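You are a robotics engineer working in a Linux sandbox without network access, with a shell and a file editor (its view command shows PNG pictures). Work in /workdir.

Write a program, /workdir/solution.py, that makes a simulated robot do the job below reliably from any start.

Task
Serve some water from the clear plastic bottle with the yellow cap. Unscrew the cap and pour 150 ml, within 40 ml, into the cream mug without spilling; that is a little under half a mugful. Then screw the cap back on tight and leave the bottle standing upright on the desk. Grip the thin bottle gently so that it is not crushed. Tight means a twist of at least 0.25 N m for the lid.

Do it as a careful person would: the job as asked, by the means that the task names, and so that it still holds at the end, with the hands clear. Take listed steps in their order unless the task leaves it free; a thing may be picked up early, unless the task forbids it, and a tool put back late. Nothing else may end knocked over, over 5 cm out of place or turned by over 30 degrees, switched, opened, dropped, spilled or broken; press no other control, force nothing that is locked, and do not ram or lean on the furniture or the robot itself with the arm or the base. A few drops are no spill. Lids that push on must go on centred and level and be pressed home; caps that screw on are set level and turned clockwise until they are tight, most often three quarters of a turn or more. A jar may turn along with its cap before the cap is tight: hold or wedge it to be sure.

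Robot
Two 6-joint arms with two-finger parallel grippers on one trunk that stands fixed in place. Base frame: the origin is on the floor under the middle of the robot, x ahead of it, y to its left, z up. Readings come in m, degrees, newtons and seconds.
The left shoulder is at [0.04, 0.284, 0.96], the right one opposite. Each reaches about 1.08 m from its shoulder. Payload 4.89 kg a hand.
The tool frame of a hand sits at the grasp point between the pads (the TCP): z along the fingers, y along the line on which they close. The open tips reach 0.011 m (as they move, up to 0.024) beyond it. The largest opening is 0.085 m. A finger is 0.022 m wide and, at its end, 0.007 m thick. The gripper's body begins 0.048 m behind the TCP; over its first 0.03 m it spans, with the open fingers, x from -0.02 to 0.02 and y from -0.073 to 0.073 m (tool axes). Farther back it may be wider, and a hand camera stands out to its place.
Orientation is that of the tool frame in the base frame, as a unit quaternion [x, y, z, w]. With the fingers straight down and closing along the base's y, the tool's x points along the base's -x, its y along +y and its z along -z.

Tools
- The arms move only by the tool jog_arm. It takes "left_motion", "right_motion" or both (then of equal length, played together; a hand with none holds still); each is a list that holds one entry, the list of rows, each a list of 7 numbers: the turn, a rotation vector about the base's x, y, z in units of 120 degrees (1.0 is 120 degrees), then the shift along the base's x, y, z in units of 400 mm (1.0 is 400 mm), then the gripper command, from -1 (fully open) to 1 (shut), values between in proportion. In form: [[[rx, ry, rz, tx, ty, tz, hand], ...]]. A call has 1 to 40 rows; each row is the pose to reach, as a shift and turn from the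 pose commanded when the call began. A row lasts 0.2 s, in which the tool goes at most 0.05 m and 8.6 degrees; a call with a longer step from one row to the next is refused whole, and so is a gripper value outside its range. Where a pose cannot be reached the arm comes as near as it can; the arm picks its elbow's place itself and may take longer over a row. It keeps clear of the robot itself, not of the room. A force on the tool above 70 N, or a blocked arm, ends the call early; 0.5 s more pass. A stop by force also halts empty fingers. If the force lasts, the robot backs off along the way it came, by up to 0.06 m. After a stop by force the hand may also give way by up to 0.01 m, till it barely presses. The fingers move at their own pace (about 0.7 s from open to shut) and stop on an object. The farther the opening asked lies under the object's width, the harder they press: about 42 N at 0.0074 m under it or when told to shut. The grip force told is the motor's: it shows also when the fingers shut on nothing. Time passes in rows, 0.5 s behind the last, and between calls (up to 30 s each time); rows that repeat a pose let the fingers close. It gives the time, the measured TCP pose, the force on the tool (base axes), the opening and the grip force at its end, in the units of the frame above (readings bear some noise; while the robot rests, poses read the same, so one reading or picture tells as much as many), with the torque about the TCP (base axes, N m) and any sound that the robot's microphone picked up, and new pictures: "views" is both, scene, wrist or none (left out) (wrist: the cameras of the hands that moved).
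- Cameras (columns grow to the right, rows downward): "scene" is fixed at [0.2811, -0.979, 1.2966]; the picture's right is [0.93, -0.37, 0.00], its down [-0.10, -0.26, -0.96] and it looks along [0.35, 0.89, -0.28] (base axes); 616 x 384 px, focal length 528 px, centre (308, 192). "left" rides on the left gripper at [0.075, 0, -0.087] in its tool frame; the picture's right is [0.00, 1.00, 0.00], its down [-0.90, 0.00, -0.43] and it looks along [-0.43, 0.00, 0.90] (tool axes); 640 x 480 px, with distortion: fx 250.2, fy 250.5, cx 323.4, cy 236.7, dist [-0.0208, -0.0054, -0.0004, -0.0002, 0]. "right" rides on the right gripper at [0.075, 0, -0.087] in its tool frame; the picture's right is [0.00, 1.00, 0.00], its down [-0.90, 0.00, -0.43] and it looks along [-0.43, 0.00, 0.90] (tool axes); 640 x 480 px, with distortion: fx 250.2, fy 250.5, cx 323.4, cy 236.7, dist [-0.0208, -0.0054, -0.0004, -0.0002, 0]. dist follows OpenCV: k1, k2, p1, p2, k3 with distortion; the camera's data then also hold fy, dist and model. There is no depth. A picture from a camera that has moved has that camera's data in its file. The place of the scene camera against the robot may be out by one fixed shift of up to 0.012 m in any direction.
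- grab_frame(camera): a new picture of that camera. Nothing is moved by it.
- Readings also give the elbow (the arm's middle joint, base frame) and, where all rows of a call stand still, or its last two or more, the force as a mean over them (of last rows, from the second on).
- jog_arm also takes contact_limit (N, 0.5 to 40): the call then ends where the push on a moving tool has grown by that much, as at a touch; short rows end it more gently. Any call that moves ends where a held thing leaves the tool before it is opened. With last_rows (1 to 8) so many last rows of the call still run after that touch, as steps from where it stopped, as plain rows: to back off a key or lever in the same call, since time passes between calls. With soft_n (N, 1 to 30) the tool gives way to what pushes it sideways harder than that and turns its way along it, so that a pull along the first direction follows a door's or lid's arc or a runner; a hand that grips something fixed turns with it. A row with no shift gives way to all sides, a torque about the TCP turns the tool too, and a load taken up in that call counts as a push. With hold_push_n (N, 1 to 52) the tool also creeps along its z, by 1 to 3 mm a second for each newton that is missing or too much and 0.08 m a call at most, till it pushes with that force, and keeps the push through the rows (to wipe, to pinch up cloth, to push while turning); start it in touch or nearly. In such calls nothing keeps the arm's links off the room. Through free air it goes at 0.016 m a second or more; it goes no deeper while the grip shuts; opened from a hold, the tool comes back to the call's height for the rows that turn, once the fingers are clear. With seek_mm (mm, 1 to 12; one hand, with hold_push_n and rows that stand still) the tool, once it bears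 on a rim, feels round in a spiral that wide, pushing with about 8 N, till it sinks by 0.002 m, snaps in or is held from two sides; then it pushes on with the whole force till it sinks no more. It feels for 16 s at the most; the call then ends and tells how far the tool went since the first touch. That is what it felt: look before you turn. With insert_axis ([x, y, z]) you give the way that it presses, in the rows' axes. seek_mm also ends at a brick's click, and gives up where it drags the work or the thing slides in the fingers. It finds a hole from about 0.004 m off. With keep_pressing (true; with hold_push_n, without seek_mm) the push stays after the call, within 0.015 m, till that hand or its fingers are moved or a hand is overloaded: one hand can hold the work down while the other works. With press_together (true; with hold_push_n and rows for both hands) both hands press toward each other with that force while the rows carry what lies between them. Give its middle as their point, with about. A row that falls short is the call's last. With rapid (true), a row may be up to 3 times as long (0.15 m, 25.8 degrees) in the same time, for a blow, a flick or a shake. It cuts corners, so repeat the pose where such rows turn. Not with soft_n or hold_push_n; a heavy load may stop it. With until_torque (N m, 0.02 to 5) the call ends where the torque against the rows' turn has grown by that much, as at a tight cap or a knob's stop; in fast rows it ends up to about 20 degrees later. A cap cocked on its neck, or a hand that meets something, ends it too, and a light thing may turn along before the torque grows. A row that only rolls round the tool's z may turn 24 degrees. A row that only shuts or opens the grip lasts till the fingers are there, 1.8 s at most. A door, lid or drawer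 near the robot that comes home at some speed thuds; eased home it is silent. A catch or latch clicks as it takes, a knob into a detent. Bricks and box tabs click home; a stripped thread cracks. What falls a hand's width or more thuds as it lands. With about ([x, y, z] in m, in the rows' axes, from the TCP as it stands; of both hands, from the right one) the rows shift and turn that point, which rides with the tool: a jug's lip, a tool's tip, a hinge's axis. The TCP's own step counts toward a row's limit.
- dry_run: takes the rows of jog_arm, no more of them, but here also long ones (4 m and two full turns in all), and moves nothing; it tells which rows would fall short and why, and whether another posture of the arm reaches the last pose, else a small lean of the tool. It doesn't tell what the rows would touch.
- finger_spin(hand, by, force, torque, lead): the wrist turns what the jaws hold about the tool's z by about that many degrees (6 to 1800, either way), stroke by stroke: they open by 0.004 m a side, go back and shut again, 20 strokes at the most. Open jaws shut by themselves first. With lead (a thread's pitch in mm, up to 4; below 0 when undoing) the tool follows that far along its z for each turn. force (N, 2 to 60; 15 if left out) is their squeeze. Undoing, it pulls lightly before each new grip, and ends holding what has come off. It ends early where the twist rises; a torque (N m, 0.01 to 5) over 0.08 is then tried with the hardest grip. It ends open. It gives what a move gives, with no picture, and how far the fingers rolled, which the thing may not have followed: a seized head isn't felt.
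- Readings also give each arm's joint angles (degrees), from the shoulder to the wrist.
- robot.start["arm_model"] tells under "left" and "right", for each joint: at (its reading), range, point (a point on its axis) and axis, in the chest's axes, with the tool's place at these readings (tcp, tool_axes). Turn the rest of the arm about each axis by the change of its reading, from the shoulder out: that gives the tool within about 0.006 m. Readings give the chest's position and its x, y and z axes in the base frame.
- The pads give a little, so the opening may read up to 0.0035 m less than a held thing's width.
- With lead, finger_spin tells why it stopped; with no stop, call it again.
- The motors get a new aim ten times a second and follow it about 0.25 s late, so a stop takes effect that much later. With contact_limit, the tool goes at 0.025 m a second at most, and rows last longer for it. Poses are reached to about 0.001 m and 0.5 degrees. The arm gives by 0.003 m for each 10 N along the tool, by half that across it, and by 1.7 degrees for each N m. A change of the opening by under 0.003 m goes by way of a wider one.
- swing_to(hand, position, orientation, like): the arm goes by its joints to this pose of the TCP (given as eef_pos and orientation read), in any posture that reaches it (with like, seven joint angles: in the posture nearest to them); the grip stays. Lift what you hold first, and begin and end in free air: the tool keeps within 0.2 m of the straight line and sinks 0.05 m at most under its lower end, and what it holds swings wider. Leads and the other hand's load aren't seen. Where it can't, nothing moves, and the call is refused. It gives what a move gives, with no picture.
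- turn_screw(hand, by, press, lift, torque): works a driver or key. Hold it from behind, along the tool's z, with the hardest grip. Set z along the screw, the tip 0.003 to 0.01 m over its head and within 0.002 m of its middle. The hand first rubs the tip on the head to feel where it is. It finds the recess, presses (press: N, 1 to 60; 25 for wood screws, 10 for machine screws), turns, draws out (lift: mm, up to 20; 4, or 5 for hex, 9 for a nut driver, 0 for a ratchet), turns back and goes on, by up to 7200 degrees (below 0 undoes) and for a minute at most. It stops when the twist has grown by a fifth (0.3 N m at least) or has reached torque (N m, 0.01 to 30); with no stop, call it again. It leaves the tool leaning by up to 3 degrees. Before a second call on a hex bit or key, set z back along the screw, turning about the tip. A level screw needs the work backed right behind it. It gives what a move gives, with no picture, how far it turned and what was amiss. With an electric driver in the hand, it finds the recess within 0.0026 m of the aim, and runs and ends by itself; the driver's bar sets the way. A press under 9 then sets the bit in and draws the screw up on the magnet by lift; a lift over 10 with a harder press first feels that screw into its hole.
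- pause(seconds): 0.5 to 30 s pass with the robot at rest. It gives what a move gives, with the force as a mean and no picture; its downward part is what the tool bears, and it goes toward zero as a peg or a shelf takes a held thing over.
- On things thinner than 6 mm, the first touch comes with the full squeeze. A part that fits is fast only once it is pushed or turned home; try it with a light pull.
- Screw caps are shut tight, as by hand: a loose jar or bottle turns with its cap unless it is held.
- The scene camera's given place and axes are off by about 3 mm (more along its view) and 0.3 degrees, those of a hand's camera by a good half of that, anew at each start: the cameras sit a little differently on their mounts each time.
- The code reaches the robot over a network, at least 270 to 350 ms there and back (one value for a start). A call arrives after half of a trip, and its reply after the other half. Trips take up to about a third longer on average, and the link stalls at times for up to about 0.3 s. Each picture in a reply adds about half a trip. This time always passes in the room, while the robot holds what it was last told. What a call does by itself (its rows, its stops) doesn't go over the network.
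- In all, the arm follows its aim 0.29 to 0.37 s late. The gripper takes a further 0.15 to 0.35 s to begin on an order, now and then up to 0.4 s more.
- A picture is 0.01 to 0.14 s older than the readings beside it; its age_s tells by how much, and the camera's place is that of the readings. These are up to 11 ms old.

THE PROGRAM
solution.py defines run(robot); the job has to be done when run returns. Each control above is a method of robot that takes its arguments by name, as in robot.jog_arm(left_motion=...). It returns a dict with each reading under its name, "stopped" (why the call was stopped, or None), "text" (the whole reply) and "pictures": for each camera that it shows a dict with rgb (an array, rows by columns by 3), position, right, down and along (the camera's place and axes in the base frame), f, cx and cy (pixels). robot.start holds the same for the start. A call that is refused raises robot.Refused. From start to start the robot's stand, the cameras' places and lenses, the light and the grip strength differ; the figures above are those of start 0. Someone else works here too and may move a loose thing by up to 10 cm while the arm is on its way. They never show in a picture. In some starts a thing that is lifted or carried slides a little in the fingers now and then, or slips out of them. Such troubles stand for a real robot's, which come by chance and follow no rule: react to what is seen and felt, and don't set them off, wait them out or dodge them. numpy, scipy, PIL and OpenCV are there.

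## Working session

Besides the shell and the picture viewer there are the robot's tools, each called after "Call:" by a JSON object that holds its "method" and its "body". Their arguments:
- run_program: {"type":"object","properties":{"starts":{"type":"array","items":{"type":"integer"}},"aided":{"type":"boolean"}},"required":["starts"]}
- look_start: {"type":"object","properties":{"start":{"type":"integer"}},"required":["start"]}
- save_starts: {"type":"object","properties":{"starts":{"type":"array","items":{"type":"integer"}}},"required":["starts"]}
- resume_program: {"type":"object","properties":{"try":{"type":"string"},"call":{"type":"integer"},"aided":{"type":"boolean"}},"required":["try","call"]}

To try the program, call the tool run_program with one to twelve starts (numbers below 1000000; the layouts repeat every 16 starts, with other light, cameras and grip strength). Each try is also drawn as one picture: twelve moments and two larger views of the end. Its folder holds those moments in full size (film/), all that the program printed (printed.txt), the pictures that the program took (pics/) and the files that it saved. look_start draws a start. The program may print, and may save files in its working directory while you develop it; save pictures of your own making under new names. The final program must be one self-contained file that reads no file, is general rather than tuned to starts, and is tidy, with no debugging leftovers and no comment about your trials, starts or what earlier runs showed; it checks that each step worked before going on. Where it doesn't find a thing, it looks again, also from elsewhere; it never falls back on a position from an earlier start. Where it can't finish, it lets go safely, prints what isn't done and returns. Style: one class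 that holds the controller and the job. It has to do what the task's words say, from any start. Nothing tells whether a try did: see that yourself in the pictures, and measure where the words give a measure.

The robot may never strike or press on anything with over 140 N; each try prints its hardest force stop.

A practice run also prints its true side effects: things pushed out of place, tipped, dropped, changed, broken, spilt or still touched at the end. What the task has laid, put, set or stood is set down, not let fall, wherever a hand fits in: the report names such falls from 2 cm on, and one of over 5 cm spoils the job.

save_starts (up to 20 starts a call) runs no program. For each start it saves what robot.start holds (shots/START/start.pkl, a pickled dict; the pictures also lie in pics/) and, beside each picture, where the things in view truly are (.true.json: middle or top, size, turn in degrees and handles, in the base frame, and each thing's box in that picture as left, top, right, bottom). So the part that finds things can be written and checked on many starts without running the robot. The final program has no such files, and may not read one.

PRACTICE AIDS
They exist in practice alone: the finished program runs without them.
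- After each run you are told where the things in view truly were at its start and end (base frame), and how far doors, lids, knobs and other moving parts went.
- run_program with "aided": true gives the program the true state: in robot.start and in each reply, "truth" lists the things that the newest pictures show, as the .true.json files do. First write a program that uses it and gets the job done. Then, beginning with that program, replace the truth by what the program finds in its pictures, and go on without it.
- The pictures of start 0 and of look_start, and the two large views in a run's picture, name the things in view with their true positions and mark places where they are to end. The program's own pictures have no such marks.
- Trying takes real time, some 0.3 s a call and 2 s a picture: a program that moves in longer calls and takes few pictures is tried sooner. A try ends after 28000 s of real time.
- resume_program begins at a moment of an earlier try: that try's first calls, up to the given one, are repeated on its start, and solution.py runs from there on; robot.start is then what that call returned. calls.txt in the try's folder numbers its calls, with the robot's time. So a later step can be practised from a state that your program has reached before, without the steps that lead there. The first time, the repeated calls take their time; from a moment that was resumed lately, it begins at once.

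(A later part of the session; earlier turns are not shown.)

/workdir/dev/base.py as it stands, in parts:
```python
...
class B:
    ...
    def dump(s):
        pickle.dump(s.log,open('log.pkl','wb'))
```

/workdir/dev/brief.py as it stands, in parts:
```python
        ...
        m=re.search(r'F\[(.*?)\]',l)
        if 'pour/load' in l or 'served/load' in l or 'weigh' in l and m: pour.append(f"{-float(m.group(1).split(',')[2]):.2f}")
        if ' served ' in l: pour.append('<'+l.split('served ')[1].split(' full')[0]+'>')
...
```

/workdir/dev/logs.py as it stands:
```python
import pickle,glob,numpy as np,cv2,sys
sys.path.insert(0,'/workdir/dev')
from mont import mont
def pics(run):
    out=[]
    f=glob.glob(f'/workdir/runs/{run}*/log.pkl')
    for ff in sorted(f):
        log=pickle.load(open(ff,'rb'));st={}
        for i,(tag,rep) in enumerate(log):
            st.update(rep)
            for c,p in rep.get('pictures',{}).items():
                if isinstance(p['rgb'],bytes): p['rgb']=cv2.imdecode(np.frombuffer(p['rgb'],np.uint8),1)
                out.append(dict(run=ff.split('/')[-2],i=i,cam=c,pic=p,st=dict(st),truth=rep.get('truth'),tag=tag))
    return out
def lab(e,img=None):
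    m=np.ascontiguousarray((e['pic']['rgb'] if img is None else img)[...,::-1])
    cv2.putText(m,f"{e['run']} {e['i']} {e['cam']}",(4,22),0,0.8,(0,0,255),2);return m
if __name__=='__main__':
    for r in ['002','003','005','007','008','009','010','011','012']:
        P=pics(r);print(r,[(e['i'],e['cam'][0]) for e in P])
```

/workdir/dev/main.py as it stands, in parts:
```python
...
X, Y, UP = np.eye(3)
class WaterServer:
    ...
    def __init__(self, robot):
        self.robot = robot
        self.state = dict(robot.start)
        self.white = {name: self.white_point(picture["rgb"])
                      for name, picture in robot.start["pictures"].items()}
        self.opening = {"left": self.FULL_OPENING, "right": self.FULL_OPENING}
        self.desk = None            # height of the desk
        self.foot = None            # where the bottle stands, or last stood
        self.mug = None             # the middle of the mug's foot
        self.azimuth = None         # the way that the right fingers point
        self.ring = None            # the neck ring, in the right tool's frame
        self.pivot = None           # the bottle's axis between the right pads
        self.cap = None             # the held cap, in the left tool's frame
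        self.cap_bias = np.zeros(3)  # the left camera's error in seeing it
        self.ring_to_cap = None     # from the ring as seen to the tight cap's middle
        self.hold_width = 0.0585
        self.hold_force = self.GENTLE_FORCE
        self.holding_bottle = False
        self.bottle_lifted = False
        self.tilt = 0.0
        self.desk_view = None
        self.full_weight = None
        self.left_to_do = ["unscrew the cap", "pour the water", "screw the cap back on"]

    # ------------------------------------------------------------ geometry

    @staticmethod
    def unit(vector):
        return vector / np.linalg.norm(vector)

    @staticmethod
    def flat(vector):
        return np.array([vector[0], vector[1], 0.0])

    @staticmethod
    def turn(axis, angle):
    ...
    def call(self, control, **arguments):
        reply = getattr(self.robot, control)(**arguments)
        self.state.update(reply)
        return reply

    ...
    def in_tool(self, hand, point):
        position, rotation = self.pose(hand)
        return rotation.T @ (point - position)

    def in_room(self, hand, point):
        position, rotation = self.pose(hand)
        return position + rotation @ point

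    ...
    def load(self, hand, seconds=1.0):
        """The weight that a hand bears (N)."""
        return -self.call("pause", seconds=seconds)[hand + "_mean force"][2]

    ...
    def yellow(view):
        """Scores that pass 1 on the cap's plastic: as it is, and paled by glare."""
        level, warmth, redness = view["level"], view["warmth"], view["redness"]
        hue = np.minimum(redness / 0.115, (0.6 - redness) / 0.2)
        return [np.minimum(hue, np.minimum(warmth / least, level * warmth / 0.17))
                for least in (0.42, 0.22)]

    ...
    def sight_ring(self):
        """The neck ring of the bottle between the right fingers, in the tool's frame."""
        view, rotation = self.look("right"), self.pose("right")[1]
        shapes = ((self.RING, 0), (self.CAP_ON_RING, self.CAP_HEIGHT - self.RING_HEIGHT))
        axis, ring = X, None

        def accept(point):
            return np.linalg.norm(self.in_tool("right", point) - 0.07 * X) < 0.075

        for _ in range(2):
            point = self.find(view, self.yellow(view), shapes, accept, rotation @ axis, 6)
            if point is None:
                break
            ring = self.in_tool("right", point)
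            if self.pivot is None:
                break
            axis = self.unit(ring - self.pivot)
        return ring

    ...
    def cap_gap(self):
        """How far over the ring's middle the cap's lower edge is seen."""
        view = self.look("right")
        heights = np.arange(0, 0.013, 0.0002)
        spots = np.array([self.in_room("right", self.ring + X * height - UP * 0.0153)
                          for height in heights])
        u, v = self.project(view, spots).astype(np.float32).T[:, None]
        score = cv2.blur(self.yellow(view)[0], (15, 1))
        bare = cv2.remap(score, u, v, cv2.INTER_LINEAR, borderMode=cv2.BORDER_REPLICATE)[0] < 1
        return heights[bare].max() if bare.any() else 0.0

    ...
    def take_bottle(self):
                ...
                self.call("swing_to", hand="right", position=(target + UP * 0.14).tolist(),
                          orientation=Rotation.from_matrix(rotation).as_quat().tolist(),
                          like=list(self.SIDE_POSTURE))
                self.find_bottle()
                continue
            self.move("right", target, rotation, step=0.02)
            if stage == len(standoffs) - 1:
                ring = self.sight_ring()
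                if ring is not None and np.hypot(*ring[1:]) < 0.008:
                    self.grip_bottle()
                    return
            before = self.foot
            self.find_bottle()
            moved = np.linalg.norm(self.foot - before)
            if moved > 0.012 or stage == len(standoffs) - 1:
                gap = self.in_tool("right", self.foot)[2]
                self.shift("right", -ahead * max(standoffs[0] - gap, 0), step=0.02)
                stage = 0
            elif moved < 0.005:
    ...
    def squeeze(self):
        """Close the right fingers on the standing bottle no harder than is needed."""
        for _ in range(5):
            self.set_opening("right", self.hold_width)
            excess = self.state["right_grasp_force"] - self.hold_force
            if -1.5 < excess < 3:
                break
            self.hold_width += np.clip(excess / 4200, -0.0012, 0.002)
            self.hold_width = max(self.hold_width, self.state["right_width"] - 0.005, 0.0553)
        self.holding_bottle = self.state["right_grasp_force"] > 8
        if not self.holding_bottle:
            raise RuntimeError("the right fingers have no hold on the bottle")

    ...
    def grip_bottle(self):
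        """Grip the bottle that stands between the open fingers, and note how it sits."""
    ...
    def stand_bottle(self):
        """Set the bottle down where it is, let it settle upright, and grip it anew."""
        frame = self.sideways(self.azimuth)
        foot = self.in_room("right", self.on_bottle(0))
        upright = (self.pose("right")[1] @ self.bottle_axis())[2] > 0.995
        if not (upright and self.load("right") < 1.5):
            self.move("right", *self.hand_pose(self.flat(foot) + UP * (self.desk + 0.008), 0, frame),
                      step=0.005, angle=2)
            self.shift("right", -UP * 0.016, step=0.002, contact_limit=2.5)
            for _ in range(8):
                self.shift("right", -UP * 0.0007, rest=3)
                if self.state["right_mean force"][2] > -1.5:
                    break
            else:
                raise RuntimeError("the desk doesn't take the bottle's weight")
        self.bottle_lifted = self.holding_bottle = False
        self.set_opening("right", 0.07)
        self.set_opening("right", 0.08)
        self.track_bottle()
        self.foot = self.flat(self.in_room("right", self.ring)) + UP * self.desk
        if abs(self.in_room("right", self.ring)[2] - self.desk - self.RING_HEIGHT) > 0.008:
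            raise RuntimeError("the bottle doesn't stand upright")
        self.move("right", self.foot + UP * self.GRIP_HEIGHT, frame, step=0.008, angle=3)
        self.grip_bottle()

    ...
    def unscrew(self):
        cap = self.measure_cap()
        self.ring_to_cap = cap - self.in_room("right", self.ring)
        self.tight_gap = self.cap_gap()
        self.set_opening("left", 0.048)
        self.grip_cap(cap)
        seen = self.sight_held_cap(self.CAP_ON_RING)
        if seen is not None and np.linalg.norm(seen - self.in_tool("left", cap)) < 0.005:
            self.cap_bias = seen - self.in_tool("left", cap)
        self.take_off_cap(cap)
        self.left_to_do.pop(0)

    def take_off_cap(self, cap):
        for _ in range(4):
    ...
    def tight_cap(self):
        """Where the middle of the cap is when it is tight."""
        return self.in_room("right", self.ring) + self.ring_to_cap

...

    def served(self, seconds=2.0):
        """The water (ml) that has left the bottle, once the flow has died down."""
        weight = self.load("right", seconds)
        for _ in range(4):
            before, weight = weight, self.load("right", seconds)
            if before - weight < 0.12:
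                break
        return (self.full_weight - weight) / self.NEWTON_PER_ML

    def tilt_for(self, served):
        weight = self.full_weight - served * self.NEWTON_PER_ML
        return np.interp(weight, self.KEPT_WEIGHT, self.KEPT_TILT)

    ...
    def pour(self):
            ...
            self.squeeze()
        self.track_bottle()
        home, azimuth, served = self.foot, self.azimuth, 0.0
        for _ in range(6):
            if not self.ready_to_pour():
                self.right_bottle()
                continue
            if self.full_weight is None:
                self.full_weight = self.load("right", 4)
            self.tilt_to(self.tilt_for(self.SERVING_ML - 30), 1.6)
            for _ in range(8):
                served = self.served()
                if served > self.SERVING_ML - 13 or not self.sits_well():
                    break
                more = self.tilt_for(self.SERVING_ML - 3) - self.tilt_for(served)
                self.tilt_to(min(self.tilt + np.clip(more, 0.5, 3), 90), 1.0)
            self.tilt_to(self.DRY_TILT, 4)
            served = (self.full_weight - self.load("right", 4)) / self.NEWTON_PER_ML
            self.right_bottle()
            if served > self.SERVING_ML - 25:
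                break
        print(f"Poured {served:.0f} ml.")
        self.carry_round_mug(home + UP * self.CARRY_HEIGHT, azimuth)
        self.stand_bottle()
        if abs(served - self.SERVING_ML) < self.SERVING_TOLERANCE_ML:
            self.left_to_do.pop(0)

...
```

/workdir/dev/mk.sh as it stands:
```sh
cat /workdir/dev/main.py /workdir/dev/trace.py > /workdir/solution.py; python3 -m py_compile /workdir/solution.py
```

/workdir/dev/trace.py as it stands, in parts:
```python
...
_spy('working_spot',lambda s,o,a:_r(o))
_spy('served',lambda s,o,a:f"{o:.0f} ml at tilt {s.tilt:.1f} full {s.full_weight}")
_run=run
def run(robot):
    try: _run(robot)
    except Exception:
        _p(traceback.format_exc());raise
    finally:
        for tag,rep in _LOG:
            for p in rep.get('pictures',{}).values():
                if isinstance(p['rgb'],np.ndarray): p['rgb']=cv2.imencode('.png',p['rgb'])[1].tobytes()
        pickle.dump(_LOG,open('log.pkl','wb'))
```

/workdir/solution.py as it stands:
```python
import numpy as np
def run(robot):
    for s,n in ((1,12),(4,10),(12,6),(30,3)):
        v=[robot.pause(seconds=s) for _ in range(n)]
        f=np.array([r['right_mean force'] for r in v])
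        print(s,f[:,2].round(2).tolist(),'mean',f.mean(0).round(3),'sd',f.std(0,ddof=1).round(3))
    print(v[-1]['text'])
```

```bash
cd /workdir; python3 dev/tv.py s > /tmp/before.txt; python3 - <<'EOF'
p='/workdir/dev/main.py';s=open(p).read()
old=s[s.index("        hue = np.minimum(redness / 0.115"):s.index("    @staticmethod\n    def cream")]
new='''        coloured = np.minimum((0.6 - redness) / 0.2, level * warmth / 0.17)
        glaring = np.clip((level - 1) / 0.3, 0, 1)
        return [np.minimum(coloured, np.minimum(warmth / least, redness / least_red))
                for least, least_red in ((0.42, 0.115), (0.22, 0.115 - 0.07 * glaring))]

'''
s=s.replace(old,new);open(p,'w').write(s)
EOF
python3 dev/ev_ring.py 016 017 | grep -v off; python3 dev/tv.py s > /tmp/after.txt; diff <(sed 's/ [0-9.]*$//' /tmp/before.txt) <(sed 's/ [0-9.]*$//' /tmp/after.txt) | cut -c1-220
```

```text
016_start0
   cap  -0.7 2.0 2.1 2.2 2.3 -0.7 0.9 1.5 | xy [-1.6  0.9]
   tilt 0.8 0.4 1.2 0.9 0.3 | xy [-1.7  0.8]
017_start1
   cap  -3.2 0.0 -2.1s -4.3s -0.6 -0.4 -1.2 -0.8 -2.0 -1.1 -1.5 | xy [ 0.6 -0.8]
   tilt -1.6 -2.2 -0.6 -1.5 -1.0 | xy [ 1.2 -1.3]
017_start2
   cap  -0.5 2.4 1.9 2.1 2.1 1.0 1.6 2.6 | xy [-0.9 -0.7]
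   tilt 0.8 0.7 0.6 0.5 0.6 | xy [-0.7 -0.4]
017_start4
   cap  -2.7 -0.3 -0.4 -1.0 0.2 -2.4 -0.5 -1.1 | xy [ 1.9 -1.7]
   tilt -0.7 -1.2 -1.7 -2.2 -1.5 | xy [ 1.4 -1.4]
017_start5
   cap  -3.4 -0.4 0.1 0.1 -0.5 -2.7 0.5 -1.5 | xy [ 2.7 -0.2]
   tilt -0.1 0.7 -0.8 0.2 1.2 | xy [4.1 0.3]
017_start6
   cap  -10.4 -7.7 -7.8 -7.8 -8.2 -10.2 -7.2 -7.7 | xy [ 2.8 -1.1]
   tilt -7.0 -7.2 -7.9 -7.3 -6.5 | xy [ 3.6 -0.2]
017_start7
   cap  -0.3 2.2 3.4 2.2 2.8 0.7 3.7 1.7 | xy [-0.9  3. ]
   tilt 2.8 3.5 2.9 3.0 5.1 | xy [-1.   2.7]
2,9c2,9
< 1 s: cap [ 0.7 -8.6 12.8] mug [-12.7  11.4   0. ] r: cap None mug [-1.6 -6.   0. ] l: cap None mug [ 3.  -2.5  0. ]
< 2 s: cap [-4.2  4.   9.1] mug None r: cap None mug [ 0.8 -5.2  0. ] l: cap [-5.9 -1.2 -1. ] mug [-3.8 -4.4  0. ]
< 3 s: cap [ 8.2 10.1 14.5] mug [-12.4 -16.4   0. ] r: cap None mug [ 1.9 -0.6  0. ] l: cap None mug [-1.7 -4.5  0. ]
< 4 s: cap [  7.3 -11.3  16.8] mug [-9.4 21.3  0. ] r: cap None mug [ 0. -2.  0.] l: cap None mug [-0.4 -2.1  0. ]
< 5 s: cap [ 5.7 21.6 14.4] mug [-3.3 -8.8  0. ] r: cap None mug [-2.5 -0.2  0. ] l: cap None mug [-0.3 -3.7  0. ]
< 6 s: cap [ 10.5 -12.4  17. ] mug [-10.5  13.5   0. ] r: cap None mug [2.8 7.5 0. ] l: cap None mug [ 1.  -3.8  0. ]
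< 7 s: cap [  1.9 -13.8  16.7] mug [-17.1  11.4   0. ] r: cap None mug [-1.  -4.7  0. ] l: cap [ 6.  -4.7 -8.5] mug [-3.  -5.6  0. ]
< 8 s: cap [-0.8  4.5  7.1] mug [-15.  -13.7   0. ] r: cap [313.2 -31.8 -70.4] mug [-2.3 -5.3  0. ] l: cap [-7.6  6.5  5.8] mug [ 0.4 -1.9  0. ]
---
> 1 s: cap [  2.8 -11.4  14.8] mug [-12.7  11.4   0. ] r: cap None mug [-1.6 -6.   0. ] l: cap None mug [ 3.  -2.5  0. ]
> 2 s: cap [-2.6  6.6 10.6] mug None r: cap None mug [ 0.8 -5.2  0. ] l: cap [-1.1 -3.1 -4.6] mug [-3.8 -4.4  0. ]
> 3 s: cap [11.  15.3 16.4] mug [-12.4 -16.4   0. ] r: cap None mug [ 1.9 -0.6  0. ] l: cap None mug [-1.7 -4.5  0. ]
> 4 s: cap [ 11.2 -17.6  20.8] mug [-9.4 21.3  0. ] r: cap None mug [ 0. -2.  0.] l: cap None mug [-0.4 -2.1  0. ]
> 5 s: cap [ 7.4 26.1 16.9] mug [-3.3 -8.8  0. ] r: cap None mug [-2.5 -0.2  0. ] l: cap None mug [-0.3 -3.7  0. ]
> 6 s: cap [ 8.  -9.7 15.1] mug [-10.5  13.5   0. ] r: cap None mug [2.8 7.5 0. ] l: cap None mug [ 1.  -3.8  0. ]
> 7 s: cap [  3.8 -16.1  18.4] mug [-17.1  11.4   0. ] r: cap None mug [-1.  -4.7  0. ] l: cap [ 4.  -3.4 -6.7] mug [-3.  -5.6  0. ]
> 8 s: cap [-5.4 -2.8  5.4] mug [-15.  -13.7   0. ] r: cap [313.2 -31.8 -70.4] mug [-2.3 -5.3  0. ] l: cap [-9.3  8.3  7.6] mug [ 0.4 -1.9  0. ]
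11,12c11,12
< 10 s: cap [-22.6  15.8  18.7] mug [ 11.1 -13.7   0. ] r: cap [-273.9 -429.   151.2] mug [ 3.9 -3.5  0. ] l: cap None mug [-0.6 -2.   0. ]
< 11 s: cap [-42.8 -48.6  21. ] mug [22.5 26.3  0. ] r: cap [-9.6 -7.6  4. ] mug [-1.4 -7.1  0. ] l: cap None mug [-0.6 -1.4  0. ]
---
> 10 s: cap [-36.   28.4  25. ] mug [ 11.1 -13.7   0. ] r: cap [-273.9 -429.   151.2] mug [ 3.9 -3.5  0. ] l: cap None mug [-0.6 -2.   0. ]
> 11 s: cap [-42.8 -48.6  21. ] mug [22.5 26.3  0. ] r: cap [-12.7  -8.9   6.4] mug [-1.4 -7.1  0. ] l: cap None mug [-0.6 -1.4  0. ]
14,16c14,16
< 13 s: cap [-2.3 -2.5  6.6] mug [-2.6 12.3  0. ] r: cap None mug [-0.3 -0.9  0. ] l: cap None mug [ 1.  -0.5  0. ]
< 14 s: cap [-3.  -6.3 12.5] mug [-0.9 25.2  0. ] r: cap [ 2.3 -1.4 -5.9] mug [-1.9 -7.   0. ] l: cap None mug [ 0.4 -3.8  0. ]
< 15 s: cap [12.6 19.2 13.4] mug None r: cap None mug [-3.7 -4.2  0. ] l: cap None mug [ 3.4 -2.6  0. ]
---
> 13 s: cap [-1.7  8.8  1.5] mug [-2.6 12.3  0. ] r: cap None mug [-0.3 -0.9  0. ] l: cap None mug [ 1.  -0.5  0. ]
> 14 s: cap [ -5.2 -20.8  18.9] mug [-0.9 25.2  0. ] r: cap [ 2.3 -1.4 -5.9] mug [-1.9 -7.   0. ] l: cap None mug [ 0.4 -3.8  0. ]
> 15 s: cap [15.1 24.  16.5] mug None r: cap None mug [-3.7 -4.2  0. ] l: cap None mug [ 3.4 -2.6  0. ]
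```

```bash
cd /workdir; for d in runs/016* runs/017*; do echo $d; grep sight_held_cap $d/dbg.txt | sed -E 's/.*@([0-9]+) sight_held_cap.*true (\[[^]]*\]).*tilt ([0-9]+)/\1\2t\3/' | tr '\n' ' '; echo; done; python3 dev/brief.py 016 017 | grep -E "==|ring"
```

```text
runs/016_start0
52[-0.4, 0.4, 11.4]t0 57[0.2, 0.0, 11.4]t0 61[-0.2, -0.0, 11.0]t1 115[0.3, -0.4, 11.8]t0 117[-0.0, -0.7, 11.2]t0 119[-0.2, -0.5, 11.7]t0 
runs/017_start1
62[-2.0, -0.0, 14.8]t0 67[-1.3, 0.5, 9.1]t1 71[-1.2, -0.0, 8.1]t1 127[-1.4, 0.5, 8.0]t1 129[-0.8, 0.1, 8.4]t1 131[-1.1, 0.2, 8.0]t1 
runs/017_start2
51[-0.3, -0.3, 11.7]t0 56[-0.3, -0.1, 12.3]t0 60[0.0, -0.3, 11.6]t0 117[-0.3, 0.4, 5.6]t0 119[-0.2, -0.1, 5.8]t0 121[0.1, 0.2, 5.6]t1 
runs/017_start4
51[-0.4, 0.4, 14.7]t0 56[-1.1, -0.6, 14.4]t1 60[-1.3, 0.2, 12.6]t2 142[-1.1, 0.5, 12.6]t2 144[-1.3, 0.1, 12.8]t2 146[-0.7, 0.2, 12.3]t2 
runs/017_start5
52[0.2, 0.3, 15.2]t0 57[-0.3, 0.5, 15.3]t0 61[-0.4, -0.2, 15.1]t0 114[-0.5, 0.6, 16.0]t0 116[0.1, 0.1, 15.8]t0 118[-0.1, 0.9, 15.3]t0 
runs/017_start6
49[-0.4, -0.1, 17.7]t0 54[-0.7, 0.5, 17.3]t0 58[-0.3, 0.5, 13.6]t0 122[-0.2, -0.2, 10.3]t0 124[-0.7, -0.1, 8.2]t0 126[-0.2, -0.2, 7.7]t0 
runs/017_start7
49[-1.9, -0.2, 10.6]t0 54[-1.2, 0.3, 10.8]t1 58[-1.8, 0.3, 8.5]t0 114[-1.3, 0.6, 8.4]t0 116[-1.9, 0.5, 7.9]t0 118[-1.2, -0.2, 8.4]t0 
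== 016_start0 Poured 149 ml. Done. 
 ring @18[88, -1, 0] @23[88, 1, 3] @36[88, 2, 0] @41[88, 0, 4]
== 017_start1 Poured 162 ml. Done. 
 ring @17[88, 1, -2] @20[87, -2, 2] @22[63, 0, 0] @30[62, 2, -4] @34[89, -2, 2] @51[88, -1, 2] @119[87, 1, -5] @124[89, -2, 3]
== 017_start2 Poured 153 ml. Done. 
 ring @17[90, -2, 2] @22[89, -1, 5] @109[86, 1, -4] @114[90, -1, 3]
== 017_start4 Poured 152 ml. Done. 
 ring @18[88, -2, -2] @40[90, -2, 2] @64[66, -2, 1] @71[67, 0, -4] @76[87, -2, 2] @78[73, -1, 1] @86[72, -1, -3] @90[91, -2, 5] @139[90, -3, 2]
== 017_start5 Poured 161 ml. Done. 
 ring @17[88, 1, 0] @24[88, 0, 4] @81[93, -2, 20] @85[91, 0, 7] @107[90, 0, -1] @111[89, 0, 4]
== 017_start6 Poured 191 ml. Not done: screw the cap back on. 
 ring @17[87, 0, -6] @20[86, -1, -3] @38[88, -1, 2] @62[58, -1, -2] @70[88, -1, 4] @92[88, -1, 9] @96[88, 0, 6]
== 017_start7 Poured 138 ml. Done. 
 ring @17[88, 2, -1] @20[88, 3, 2] @38[91, 3, 4] @74[92, 3, 6] @78[94, 0, 20] @84[92, 2, 8] @105[90, 2, -1] @111[90, 3, 4]
```

```bash
cd /workdir; cp dev/main.py dev/main_v1.py; python3 - <<'EOF'
p='/workdir/dev/main.py';s=open(p).read()
def rep(a,b,n=1):
    global s
    assert s.count(a)==n,(a,s.count(a))
    s=s.replace(a,b)
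rep('''        self.cap_bias = np.zeros(3)  # the left camera's error in seeing it
        self.ring_to_cap = None     # from the ring as seen to the tight cap's middle
''','''        self.ring_bias = np.zeros(3)    # the right camera's error in seeing the ring
        self.cap_bias = np.zeros(3)     # the left camera's error in seeing the cap
        self.ring_to_cap = None     # how high the tight cap's middle is over the ring
        self.tight_gap = None       # the gap that shows under the tight cap
''')
rep("        self.holding_bottle = False\n        self.bottle_lifted = False\n","        self.bottle_lifted = False\n")
rep('''        self.holding_bottle = self.state["right_grasp_force"] > 8
        if not self.holding_bottle:
''','''        if self.state["right_grasp_force"] < 8:
''')
rep("self.bottle_lifted = self.holding_bottle = False","self.bottle_lifted = False")
rep('''            ring = self.in_tool("right", point)
''','''            ring = self.in_tool("right", point) - self.ring_bias
''')
rep('''        spots = np.array([self.in_room("right", self.ring + X * height - UP * 0.0153)
                          for height in heights])
''','''        front = self.ring + self.ring_bias - UP * 0.0153
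        spots = np.array([self.in_room("right", front + X * height) for height in heights])
''')
rep('''                if ring is not None and np.hypot(*ring[1:]) < 0.008:
                    self.grip_bottle()
''','''                if ring is not None and abs(ring[1]) < 0.008 and abs(ring[2]) < 0.015:
                    self.ring_bias = self.ring_bias + UP * ring[2] * 0.75
                    self.grip_bottle()
''')
rep('''        self.ring_to_cap = cap - self.in_room("right", self.ring)
''','''        error = (self.ring - self.in_tool("right", cap)) * (0, 1, 1)
        self.ring_bias = self.ring_bias + error
        self.ring, self.pivot = self.ring - error, self.pivot - error
        self.ring_to_cap = cap[2] - self.in_room("right", self.ring)[2]
''')
rep('''self.in_room("right", self.ring) + self.ring_to_cap''','''self.in_room("right", self.ring) + UP * self.ring_to_cap''')
rep('''        self.take_off_cap(cap)
        self.left_to_do.pop(0)
''','''        self.take_off_cap(cap)
        self.left_to_do.remove("unscrew the cap")
''')
rep('''                self.left_to_do.pop(0)
                return
''','''                self.left_to_do.remove("screw the cap back on")
                return
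''')
rep('''            self.left_to_do.pop(0)
''','''            self.left_to_do.remove("pour the water")
''')
old=s[s.index("    def served(self"):s.index("    def tilt_for")]
rep(old,'''    def served(self, seconds):
        """The water (ml) that has left the bottle."""
        return (self.full_weight - self.load("right", seconds)) / self.NEWTON_PER_ML

''')
rep('self.full_weight = self.load("right", 4)','self.full_weight = self.load("right", 16)')
rep('''                served = self.served()
''','''                self.call("pause", seconds=2.5)
                served = self.served(6)
''')
rep('''            served = (self.full_weight - self.load("right", 4)) / self.NEWTON_PER_ML
''','''            served = self.served(14)
''')
open(p,'w').write(s)
p='/workdir/dev/trace.py';s=open(p).read()
rep("    try: _run(robot)\n","    pickle.dump(dict(robot.start),open('start.pkl','wb'))\n    try: _run(robot)\n")
rep("""f"{o:.0f} ml at tilt {s.tilt:.1f} full""","""f"{o:.0f}@{s.tilt:.1f} full""")
open(p,'w').write(s)
p='/workdir/dev/brief.py';s=open(p).read()
rep("if 'pour/load' in l or 'served/load' in l or 'weigh' in l and m:","if 'pour/load' in l and m:")
open(p,'w').write(s)
EOF
bash dev/mk.sh
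```

```text
(no output)
```

Call:
{"method": "run_program", "body": {"starts": [8,9,10,11,12,13,14,15,19,20,21,22], "aided": true}}

```text
start 8: the program ran to its end; ended at 316 s after 136 calls; force stops 0; side effects: none; picture: runs/019_start8/film.png
truly, at the start (base frame, m): water bottle middle [0.8, -0.05, 0.856], turned 0.0 degrees; mug middle [0.74, 0.162, 0.797], turned -90.0 degrees; lid middle [0.8, -0.05, 0.96], turned 0.0 degrees
truly, at the end (base frame, m): water bottle middle [0.688, 0.001, 0.856], turned -11.0 degrees; mug middle [0.74, 0.162, 0.797], turned -90.0 degrees; lid middle [0.688, 0.001, 0.96], turned 57.0 degrees; tape end middle [0.927, -0.171, 0.756], slid to 0.0 (shut 0.0, open 0.09); tape dispenser middle [0.962, -0.013, 0.776], turned -90.0 degrees; clear tape roll middle [0.951, -0.172, 0.756], turned -90.0 degrees; tape spindle middle [0.972, -0.013, 0.787], turned 90.0 degrees; empty tape core middle [0.972, -0.017, 0.787], turned 100.0 degrees
truly, parts that move: tape end slides from 0 (shut) to 90 (open) mm: 0 at the start, 0 to 0 on the way, 0 at the end; cable flap turns from 0 (shut) to 100 (open) degrees: 27 at the start, 27 to 27 on the way, 27 at the end; front right aerial turns from 0 (shut) to -75 (open) degrees: -16.2 at the start, -16.2 to -16.2 on the way, -16.2 at the end; wi-fi button slides from 0 (shut) to 2 (open) mm: -0 at the start, -0 to -0 on the way, -0 at the end; right aerial turns from 0 (shut) to -75 (open) degrees: -5.1 at the start, -5.1 to -5.1 on the way, -5.1 at the end; rear right aerial turns from 0 (shut) to 75 (open) degrees: 8.5 at the start, 8.5 to 8.5 on the way, 8.5 at the end
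Poured 190 ml.
Done.

start 9: the program ran to its end; ended at 354 s after 161 calls; force stops 0; side effects: none; picture: runs/019_start9/film.png
truly, at the start (base frame, m): water bottle middle [0.8, 0.05, 0.856], turned 0.0 degrees; mug middle [0.74, 0.262, 0.797], turned -90.0 degrees; lid middle [0.8, 0.05, 0.96], turned 0.0 degrees
truly, at the end (base frame, m): water bottle middle [0.716, 0.067, 0.856], turned -10.0 degrees; mug middle [0.74, 0.262, 0.797], turned -90.0 degrees; lid middle [0.716, 0.067, 0.96], turned 64.0 degrees; clear tape roll middle [0.951, -0.072, 0.756], turned -90.0 degrees; empty tape core middle [0.972, 0.083, 0.787], turned 100.0 degrees; tape spindle middle [0.972, 0.087, 0.787], turned 90.0 degrees; tape dispenser middle [0.962, 0.087, 0.776], turned -90.0 degrees
truly, parts that move: tape end slides from 0 (shut) to 90 (open) mm: 0 at the start, 0 to 0 on the way, 0 at the end; cable flap turns from 0 (shut) to 100 (open) degrees: 27 at the start, 27 to 27 on the way, 27 at the end; front right aerial turns from 0 (shut) to -75 (open) degrees: -16.2 at the start, -16.2 to -16.2 on the way, -16.2 at the end; right aerial turns from 0 (shut) to -75 (open) degrees: -5.1 at the start, -5.1 to -5.1 on the way, -5.1 at the end; rear right aerial turns from 0 (shut) to 75 (open) degrees: 8.5 at the start, 8.5 to 8.5 on the way, 8.5 at the end
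Poured 155 ml.
Done.

start 10: the program ran to its end; ended at 324 s after 143 calls; force stops 0; side effects: none; picture: runs/019_start10/film.png
truly, at the start (base frame, m): water bottle middle [0.8, 0.0, 0.856], turned 0.0 degrees; mug middle [0.74, 0.212, 0.797], turned -90.0 degrees; lid middle [0.8, 0.0, 0.96], turned 0.0 degrees
truly, at the end (base frame, m): water bottle middle [0.703, 0.038, 0.856], turned -4.0 degrees; mug middle [0.74, 0.212, 0.797], turned -90.0 degrees; lid middle [0.703, 0.038, 0.96], turned 61.0 degrees; clear tape roll middle [0.951, -0.122, 0.756], turned -90.0 degrees; tape dispenser middle [0.962, 0.037, 0.776], turned -90.0 degrees; empty tape core middle [0.972, 0.033, 0.787], turned 100.0 degrees; tape spindle middle [0.972, 0.037, 0.787], turned 90.0 degrees
truly, parts that move: tape end slides from 0 (shut) to 90 (open) mm: 0 at the start, 0 to 0 on the way, 0 at the end; cable flap turns from 0 (shut) to 100 (open) degrees: 27 at the start, 27 to 27 on the way, 27 at the end; front right aerial turns from 0 (shut) to -75 (open) degrees: -16.2 at the start, -16.2 to -16.2 on the way, -16.2 at the end; right aerial turns from 0 (shut) to -75 (open) degrees: -5.1 at the start, -5.1 to -5.1 on the way, -5.1 at the end; rear right aerial turns from 0 (shut) to 75 (open) degrees: 8.5 at the start, 8.5 to 8.5 on the way, 8.5 at the end
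Poured 152 ml.
Done.

start 11: the program ran to its end; ended at 312 s after 142 calls; force stops 0; side effects: none; picture: runs/019_start11/film.png
truly, at the start (base frame, m): water bottle middle [0.8, -0.05, 0.856], turned 0.0 degrees; mug middle [0.74, 0.162, 0.797], turned -90.0 degrees; lid middle [0.8, -0.05, 0.96], turned 0.0 degrees
truly, at the end (base frame, m): water bottle middle [0.685, -0.001, 0.856], turned -11.0 degrees; mug middle [0.74, 0.162, 0.797], turned -90.0 degrees; lid middle [0.685, -0.001, 0.96], turned 64.0 degrees; tape dispenser middle [0.962, -0.013, 0.776], turned -90.0 degrees; clear tape roll middle [0.951, -0.172, 0.756], turned -90.0 degrees; tape spindle middle [0.972, -0.013, 0.787], turned 90.0 degrees; empty tape core middle [0.972, -0.017, 0.787], turned 100.0 degrees
truly, parts that move: tape end slides from 0 (shut) to 90 (open) mm: 0 at the start, 0 to 0 on the way, 0 at the end; cable flap turns from 0 (shut) to 100 (open) degrees: 27 at the start, 27 to 27 on the way, 27 at the end; front right aerial turns from 0 (shut) to -75 (open) degrees: -16.2 at the start, -16.2 to -16.2 on the way, -16.2 at the end; right aerial turns from 0 (shut) to -75 (open) degrees: -5.1 at the start, -5.1 to -5.1 on the way, -5.1 at the end; rear right aerial turns from 0 (shut) to 75 (open) degrees: 8.5 at the start, 8.5 to 8.5 on the way, 8.5 at the end
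Poured 183 ml.
Done.

start 12: the program ran to its end; ended at 292 s after 130 calls; force stops 0; side effects: none; picture: runs/019_start12/film.png
truly, at the start (base frame, m): water bottle middle [0.8, 0.0, 0.856], turned 0.0 degrees; mug middle [0.74, 0.212, 0.797], turned -90.0 degrees; lid middle [0.8, 0.0, 0.96], turned 0.0 degrees
truly, at the end (base frame, m): water bottle middle [0.708, 0.046, 0.856], turned 1.0 degrees; mug middle [0.74, 0.212, 0.797], turned -90.0 degrees; lid middle [0.708, 0.046, 0.96], turned 72.0 degrees; tape end middle [0.927, -0.121, 0.756], slid to 0.0 (shut 0.0, open 0.09); tape dispenser middle [0.962, 0.037, 0.776], turned -90.0 degrees; clear tape roll middle [0.951, -0.122, 0.756], turned -90.0 degrees; empty tape core middle [0.972, 0.033, 0.787], turned 100.0 degrees; tape spindle middle [0.972, 0.037, 0.787], turned 90.0 degrees
truly, parts that move: tape end slides from 0 (shut) to 90 (open) mm: 0 at the start, 0 to 0 on the way, 0 at the end; cable flap turns from 0 (shut) to 100 (open) degrees: 27 at the start, 27 to 27 on the way, 27 at the end; front right aerial turns from 0 (shut) to -75 (open) degrees: -16.2 at the start, -16.2 to -16.2 on the way, -16.2 at the end; right aerial turns from 0 (shut) to -75 (open) degrees: -5.1 at the start, -5.1 to -5.1 on the way, -5.1 at the end; rear right aerial turns from 0 (shut) to 75 (open) degrees: 8.5 at the start, 8.5 to 8.5 on the way, 8.5 at the end
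Poured 162 ml.
Done.

start 13: the program ran to its end; ended at 307 s after 136 calls; force stops 0; side effects: none; picture: runs/019_start13/film.png
truly, at the start (base frame, m): water bottle middle [0.8, -0.05, 0.856], turned 0.0 degrees; mug middle [0.74, 0.162, 0.797], turned -90.0 degrees; lid middle [0.8, -0.05, 0.96], turned 0.0 degrees
truly, at the end (base frame, m): water bottle middle [0.687, 0.004, 0.856], turned -5.0 degrees; mug middle [0.74, 0.162, 0.797], turned -90.0 degrees; lid middle [0.687, 0.004, 0.96], turned 64.0 degrees; tape end middle [0.927, -0.171, 0.756], slid to 0.0 (shut 0.0, open 0.09); tape dispenser middle [0.962, -0.013, 0.776], turned -90.0 degrees; clear tape roll middle [0.951, -0.172, 0.756], turned -90.0 degrees; empty tape core middle [0.972, -0.017, 0.787], turned 100.0 degrees; tape spindle middle [0.972, -0.013, 0.787], turned 90.0 degrees
truly, parts that move: tape end slides from 0 (shut) to 90 (open) mm: 0 at the start, 0 to 0 on the way, 0 at the end; cable flap turns from 0 (shut) to 100 (open) degrees: 27 at the start, 27 to 27 on the way, 27 at the end; front right aerial turns from 0 (shut) to -75 (open) degrees: -16.2 at the start, -16.2 to -16.2 on the way, -16.2 at the end; right aerial turns from 0 (shut) to -75 (open) degrees: -5.1 at the start, -5.1 to -5.1 on the way, -5.1 at the end; rear right aerial turns from 0 (shut) to 75 (open) degrees: 8.5 at the start, 8.5 to 8.5 on the way, 8.5 at the end
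Poured 166 ml.
Done.

start 14: the program ran to its end; ended at 314 s after 141 calls; force stops 0; side effects: none; picture: runs/019_start14/film.png
truly, at the start (base frame, m): water bottle middle [0.8, -0.05, 0.856], turned 0.0 degrees; mug middle [0.74, 0.162, 0.797], turned -90.0 degrees; lid middle [0.8, -0.05, 0.96], turned 0.0 degrees
truly, at the end (base frame, m): water bottle middle [0.691, 0.01, 0.856], turned -9.0 degrees; mug middle [0.74, 0.162, 0.797], turned -90.0 degrees; lid middle [0.691, 0.01, 0.96], turned 61.0 degrees; tape end middle [0.927, -0.171, 0.756], slid to 0.0 (shut 0.0, open 0.09); tape dispenser middle [0.962, -0.013, 0.776], turned -90.0 degrees; empty tape core middle [0.972, -0.017, 0.787], turned 100.0 degrees; tape spindle middle [0.972, -0.013, 0.787], turned 90.0 degrees; clear tape roll middle [0.951, -0.172, 0.756], turned -90.0 degrees
truly, parts that move: tape end slides from 0 (shut) to 90 (open) mm: 0 at the start, 0 to 0 on the way, 0 at the end; cable flap turns from 0 (shut) to 100 (open) degrees: 27 at the start, 27 to 27 on the way, 27 at the end; front right aerial turns from 0 (shut) to -75 (open) degrees: -16.2 at the start, -16.2 to -16.2 on the way, -16.2 at the end; right aerial turns from 0 (shut) to -75 (open) degrees: -5.1 at the start, -5.1 to -5.1 on the way, -5.1 at the end; rear right aerial turns from 0 (shut) to 75 (open) degrees: 8.5 at the start, 8.5 to 8.5 on the way, 8.5 at the end
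Poured 158 ml.
Done.

start 15: the program ran to its end; ended at 290 s after 130 calls; force stops 0; side effects: none; picture: runs/019_start15/film.png
truly, at the start (base frame, m): water bottle middle [0.8, -0.05, 0.856], turned 0.0 degrees; mug middle [0.74, 0.162, 0.797], turned -90.0 degrees; lid middle [0.8, -0.05, 0.96], turned 0.0 degrees
truly, at the end (base frame, m): water bottle middle [0.689, 0.004, 0.856], turned -2.0 degrees; mug middle [0.74, 0.162, 0.797], turned -90.0 degrees; lid middle [0.689, 0.004, 0.96], turned 70.0 degrees; tape end middle [0.927, -0.171, 0.756], slid to 0.0 (shut 0.0, open 0.09); tape dispenser middle [0.962, -0.013, 0.776], turned -90.0 degrees; clear tape roll middle [0.951, -0.172, 0.756], turned -90.0 degrees; empty tape core middle [0.972, -0.017, 0.787], turned 100.0 degrees; tape spindle middle [0.972, -0.013, 0.787], turned 90.0 degrees
truly, parts that move: tape end slides from 0 (shut) to 90 (open) mm: 0 at the start, 0 to 0 on the way, 0 at the end; cable flap turns from 0 (shut) to 100 (open) degrees: 27 at the start, 27 to 27 on the way, 27 at the end; front right aerial turns from 0 (shut) to -75 (open) degrees: -16.2 at the start, -16.2 to -16.2 on the way, -16.2 at the end; right aerial turns from 0 (shut) to -75 (open) degrees: -5.1 at the start, -5.1 to -5.1 on the way, -5.1 at the end; rear right aerial turns from 0 (shut) to 75 (open) degrees: 8.5 at the start, 8.5 to 8.5 on the way, 8.5 at the end
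Poured 174 ml.
Done.

start 19: the program ran to its end; ended at 286 s after 133 calls; force stops 0; side effects: none; picture: runs/019_start19/film.png
truly, at the start (base frame, m): water bottle middle [0.8, 0.05, 0.856], turned 0.0 degrees; mug middle [0.74, 0.262, 0.797], turned -90.0 degrees; lid middle [0.8, 0.05, 0.96], turned 0.0 degrees
truly, at the end (base frame, m): water bottle middle [0.723, 0.093, 0.856], turned -1.0 degrees; mug middle [0.74, 0.262, 0.797], turned -90.0 degrees; lid middle [0.723, 0.093, 0.96], turned 70.0 degrees; clear tape roll middle [0.951, -0.072, 0.756], turned -90.0 degrees; tape dispenser middle [0.962, 0.087, 0.776], turned -90.0 degrees; empty tape core middle [0.972, 0.084, 0.787], turned 100.0 degrees; tape spindle middle [0.972, 0.087, 0.787], turned 90.0 degrees
truly, parts that move: tape end slides from 0 (shut) to 90 (open) mm: 0 at the start, 0 to 0 on the way, 0 at the end; cable flap turns from 0 (shut) to 100 (open) degrees: 27 at the start, 27 to 27 on the way, 27 at the end; front right aerial turns from 0 (shut) to -75 (open) degrees: -16.2 at the start, -16.2 to -16.2 on the way, -16.2 at the end; right aerial turns from 0 (shut) to -75 (open) degrees: -5.1 at the start, -5.1 to -5.1 on the way, -5.1 at the end; rear right aerial turns from 0 (shut) to 75 (open) degrees: 8.5 at the start, 8.5 to 8.5 on the way, 8.5 at the end
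Poured 171 ml.
Done.

start 20: the program ran to its end; ended at 339 s after 135 calls; force stops 0; side effects: none; picture: runs/019_start20/film.png
truly, at the start (base frame, m): water bottle middle [0.8, 0.0, 0.856], turned 0.0 degrees; mug middle [0.74, 0.212, 0.797], turned -90.0 degrees; lid middle [0.8, 0.0, 0.96], turned 0.0 degrees
truly, at the end (base frame, m): water bottle middle [0.704, 0.04, 0.856], turned -3.0 degrees; mug middle [0.74, 0.212, 0.797], turned -90.0 degrees; lid middle [0.704, 0.04, 0.96], turned 69.0 degrees; clear tape roll middle [0.951, -0.122, 0.756], turned -90.0 degrees; tape dispenser middle [0.962, 0.037, 0.776], turned -90.0 degrees; tape spindle middle [0.972, 0.037, 0.787], turned 90.0 degrees; empty tape core middle [0.972, 0.033, 0.787], turned 100.0 degrees
truly, parts that move: tape end slides from 0 (shut) to 90 (open) mm: 0 at the start, 0 to 0 on the way, 0 at the end; cable flap turns from 0 (shut) to 100 (open) degrees: 27 at the start, 27 to 27 on the way, 27 at the end; front right aerial turns from 0 (shut) to -75 (open) degrees: -16.2 at the start, -16.2 to -16.2 on the way, -16.2 at the end; right aerial turns from 0 (shut) to -75 (open) degrees: -5.1 at the start, -5.1 to -5.1 on the way, -5.1 at the end; rear right aerial turns from 0 (shut) to 75 (open) degrees: 8.5 at the start, 8.5 to 8.5 on the way, 8.5 at the end
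Poured 165 ml.
Done.

start 21: the program ran to its end; ended at 342 s after 161 calls; force stops 0; side effects: none; picture: runs/019_start21/film.png
truly, at the start (base frame, m): water bottle middle [0.8, -0.05, 0.856], turned 0.0 degrees; mug middle [0.74, 0.162, 0.797], turned -90.0 degrees; lid middle [0.8, -0.05, 0.96], turned 0.0 degrees
truly, at the end (base frame, m): water bottle middle [0.69, 0.009, 0.856], turned -11.0 degrees; mug middle [0.74, 0.162, 0.797], turned -90.0 degrees; lid middle [0.69, 0.009, 0.96], turned 63.0 degrees; tape end middle [0.927, -0.171, 0.756], slid to 0.0 (shut 0.0, open 0.09); tape dispenser middle [0.962, -0.013, 0.776], turned -90.0 degrees; tape spindle middle [0.972, -0.013, 0.787], turned 90.0 degrees; empty tape core middle [0.972, -0.017, 0.787], turned 100.0 degrees; clear tape roll middle [0.951, -0.172, 0.756], turned -90.0 degrees
truly, parts that move: tape end slides from 0 (shut) to 90 (open) mm: 0 at the start, 0 to 0 on the way, 0 at the end; cable flap turns from 0 (shut) to 100 (open) degrees: 27 at the start, 27 to 27 on the way, 27 at the end; front right aerial turns from 0 (shut) to -75 (open) degrees: -16.2 at the start, -16.2 to -16.2 on the way, -16.2 at the end; right aerial turns from 0 (shut) to -75 (open) degrees: -5.1 at the start, -5.1 to -5.1 on the way, -5.1 at the end; rear right aerial turns from 0 (shut) to 75 (open) degrees: 8.5 at the start, 8.5 to 8.5 on the way, 8.5 at the end
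Poured 166 ml.
Done.

start 22: the program ran to its end; ended at 306 s after 149 calls; force stops 0; side effects: none; picture: runs/019_start22/film.png
truly, at the start (base frame, m): water bottle middle [0.8, 0.05, 0.856], turned 0.0 degrees; mug middle [0.74, 0.262, 0.797], turned -90.0 degrees
truly, at the end (base frame, m): water bottle middle [0.711, 0.058, 0.856], turned -10.0 degrees; mug middle [0.74, 0.262, 0.797], turned -90.0 degrees; lid middle [0.711, 0.058, 0.96], turned 48.0 degrees; clear tape roll middle [0.951, -0.072, 0.756], turned -90.0 degrees; empty tape core middle [0.972, 0.083, 0.787], turned 100.0 degrees; tape spindle middle [0.972, 0.087, 0.787], turned 90.0 degrees; tape dispenser middle [0.962, 0.087, 0.776], turned -90.0 degrees
truly, parts that move: tape end slides from 0 (shut) to 90 (open) mm: 0 at the start, 0 to 0 on the way, 0 at the end; cable flap turns from 0 (shut) to 100 (open) degrees: 27 at the start, 27 to 27 on the way, 27 at the end; front right aerial turns from 0 (shut) to -75 (open) degrees: -16.2 at the start, -16.2 to -16.2 on the way, -16.2 at the end; right aerial turns from 0 (shut) to -75 (open) degrees: -5.1 at the start, -5.1 to -5.1 on the way, -5.1 at the end; rear right aerial turns from 0 (shut) to 75 (open) degrees: 8.5 at the start, 8.5 to 8.5 on the way, 8.5 at the end
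Poured 161 ml.
Done.
```

```bash
cd /workdir; python3 dev/brief.py 019 | cut -c1-260
```

```text
== 019_start10 Poured 152 ml. Done. 
 pour 4.90 <134@80.2> <142@81.2> <152@55.0>
 ring @17[88, 0, -1] @23[88, 1, 3] @43[90, 0, 3] @66[90, -1, 0] @109[89, 1, -3] @113[89, 0, 2]
 cap @54 -1,11(true -2,11 t0) @63 -2,14(true -1,11 t0) @116 -2,14(true -1,10 t0) @118 -2,14(true -2,11 t0) @120 -2,14(true -1,11 t0)
 ev #122seat_cap: touch 
 twist gap3.0 u-0.05 u0.02 u-0.02 -0.19 0.24 0.28 0.41 0.4 0.42 0.34 0.33 0.6 gap3.4 | grip 13.0 12.9 18.3 13.7 12.9 18.5 13.8 13.6 14.0 13.0 18.2
== 019_start11 Poured 183 ml. Done. 
 pour 4.85 <119@80.6> <191@82.4> <183@55.0>
 ring @17[89, 0, -1] @20[88, -1, 3] @22[56, -2, 1] @31[90, -1, 3] @71[91, 1, 1] @97[86, 3, -3] @114[84, 4, -12] @119[91, 1, 4]
 cap @60 1,14(true -0,12 t0) @122 -1,11(true -0,10 t0)
 ev #128seat_cap: touch 
 twist gap3.4 u-0.01 u-0.01 u0.0 -0.17 0.26 0.27 0.36 0.47 gap3.4 | grip 15.8 13.4 14.0 14.6 10.3 16.3
== 019_start12 Poured 162 ml. Done. 
 pour 4.88 <135@80.3> <149@81.2> <162@55.0>
 ring @17[89, -1, 3] @20[88, -5, 4] @33[88, -1, 4] @37[89, -5, 2] @59[89, -1, 1] @102[89, 2, -2] @106[89, 0, 3]
 cap @48 -1,14(true 1,12 t0)
 ev #115seat_cap: touch 
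 twist gap3.6 u-0.04 u-0.01 u0.04 -0.18 0.25 0.28 0.41 0.42 0.46 gap3.6 | grip 14.2 15.8 13.6
== 019_start13 Poured 166 ml. Done. 
 pour 4.84 <118@80.6> <161@82.6> <166@55.0>
 ring @17[87, 0, -3] @20[87, -1, 2] @34[87, -2, -2] @40[88, -1, 3] @105[88, 0, -2] @109[89, 1, 4]
 cap @51 -0,17(true -1,13 t0)
 ev #118seat_cap: touch 
 twist gap3.4 u-0.07 u-0.03 u-0.01 -0.22 0.24 0.3 0.34 0.36 0.39 0.33 0.41 0.38 gap3.6 | grip 17.3 18.8 12.4 15.7 15.8
== 019_start14 Poured 158 ml. Done. 
 pour 4.78 <113@81.1> <151@83.2> <158@55.0>
 ring @17[88, -1, 2] @20[88, 2, 4] @35[87, -2, 2] @41[91, 1, 2] @106[90, 0, -2] @110[91, 1, 4]
 cap @52 -1,12(true -1,13 t0)
 ev #119seat_cap: touch  #120seat_cap: it sank and bears 
 twist gap3.4 u-0.04 u0.0 u0.02 -0.25 0.24 0.31 0.38 0.39 0.27 0.33 0.46 gap3.0 | grip 14.6 13.4 13.4 16.3 17.3 13.2 16.7 16.2 20.6
== 019_start15 Poured 174 ml. Done. 
 pour 4.83 <115@80.7> <153@82.8> <174@55.0>
 ring @17[88, -1, -2] @20[87, -1, 3] @101[88, 1, -2] @105[90, 0, 2]
 cap @48 0,10(true 0,13 t0)
 ev #114seat_cap: touch  #115seat_cap: it sank and bears 
 twist gap3.6 u0.01 u0.0 u0.02 -0.23 0.26 0.3 0.31 0.38 0.45 gap3.4 | grip 15.3 15.8 14.3
== 019_start19 Poured 171 ml. Done. 
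 pour 4.81 <108@80.9> <172@83.4> <171@55.0>
 ring @17[88, 0, -4] @22[88, 0, 2] @62[90, 1, 1] @105[89, 1, -4] @109[90, 1, 4]
 cap @51 -2,14(true -1,14 t0)
 ev #118seat_cap: touch 
 twist gap3.0 u-0.06 u0.02 u0.0 -0.22 0.24 0.34 0.34 0.41 0.45 gap3.4 | grip 13.1 13.1 15.7 16.6 16.2
== 019_start20 Poured 165 ml. Done. 
 pour 4.83 <121@80.7> <172@82.4> <165@55.0>
 ring @17[89, 0, 1] @35[88, 1, 0] @40[90, 1, 5] @104[89, 2, 1] @108[90, 1, 4]
 cap @56 1,10(true -1,11 t1)
 ev @51 sight_held_cap None bias [0.0, 0.0,  #117seat_cap: touch 
 twist gap3.0 u-0.09 u0.01 u-0.02 -0.21 0.23 0.33 0.33 0.41 0.44 gap3.6 | grip 15.0 11.8 17.7 14.2
== 019_start21 Poured 166 ml. Done. 
 pour 4.84 <120@80.6> <158@82.4> <166@55.0>
 ring @20[87, 0, 2] @41[89, 0, 4] @63[89, 0, 1] @65[72, 0, -4] @73[71, -1, -16] @77[88, -1, 4] @79[60, -1, 2] @83[60, 3, -1] @88[89, 0, 5] @131[86, 1, -6] @137[89, 0, 4]
 cap @52 -1,13(true -0,13 t0) @140 1,12(true 0,11 t0) @142 0,9(true 0,8 t0)
 ev #146seat_cap: touch 
 twist gap3.6 u-0.05 u0.0 u-0.02 -0.25 0.27 0.34 0.38 0.41 0.48 gap3.4 | grip 14.1 14.3 14.2 8.9 15.3 12.8 13.4 17.1
== 019_start22 Poured 161 ml. Done. 
 pour 4.90 <104@80.2> <145@83.2> <161@55.0>
 ring @17[88, 1, -2] @20[88, 2, 2] @22[74, 2, -2] @31[73, 2, -13] @35[90, 2, 3] @49[90, 1, 0] @118[88, -1, -3] @125[91, 0, 3]
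 cap @64 1,16(true -1,15 t0) @73 -1,5(true -0,5 t0) @128 -2,1(true -1,1 t0)
 ev #134seat_cap: touch 
 twist gap3.4 u-0.04 u-0.02 u0.0 -0.2 0.23 0.27 0.37 0.42 0.45 gap3.4 | grip 17.6 15.5 14.9 10.4 13.4 12.9 16.8
== 019_start8 Poured 190 ml. Done. 
 pour 4.87 <104@80.4> <178@83.4> <190@55.0>
 ring @18[89, 0, -1] @23[88, -1, 2] @41[90, 0, 3] @106[89, 1, -3] @111[90, 2, 4]
 cap @52 -0,13(true -2,14 t0) @61 -3,12(true -3,12 t1)
 ev #120seat_cap: touch 
 twist gap3.0 u-0.01 u-0.01 u0.01 -0.19 0.24 0.28 0.19 0.41 0.38 0.46 gap3.6 | grip 19.2 13.5 13.7 13.8 11.6 17.5
== 019_start9 Poured 155 ml. Done. 
 pour 4.86 <129@80.5> <152@81.7> <155@55.0>
 ring @17[88, -1, 3] @21[88, 2, 4] @35[85, 2, 2] @40[89, 3, 1] @62[90, 1, -3] @64[70, 0, -4] @72[71, -2, -11] @77[90, 0, 3] @81[48, 1, 4] @85[48, 8, 5] @89[90, 1, 6] @132[90, 0, 1]
 cap @51 1,10(true 1,12 t0) @56 1,15(true 1,11 t0) @60 2,10(true 1,8 t0) @139 2,7(true 1,4 t0) @141 2,6(true 2,4 t0) @143 1,7(true 1,4 t0)
 ev #80move: touch  #145seat_cap: touch  #146seat_cap: it sank and bears 
 twist gap3.6 u-0.04 u-0.01 u0.02 -0.21 0.2 0.31 0.3 0.43 0.45 gap3.6 | grip 11.4 14.3 11.3 13.7 12.0 14.8 15.0 15.2
```

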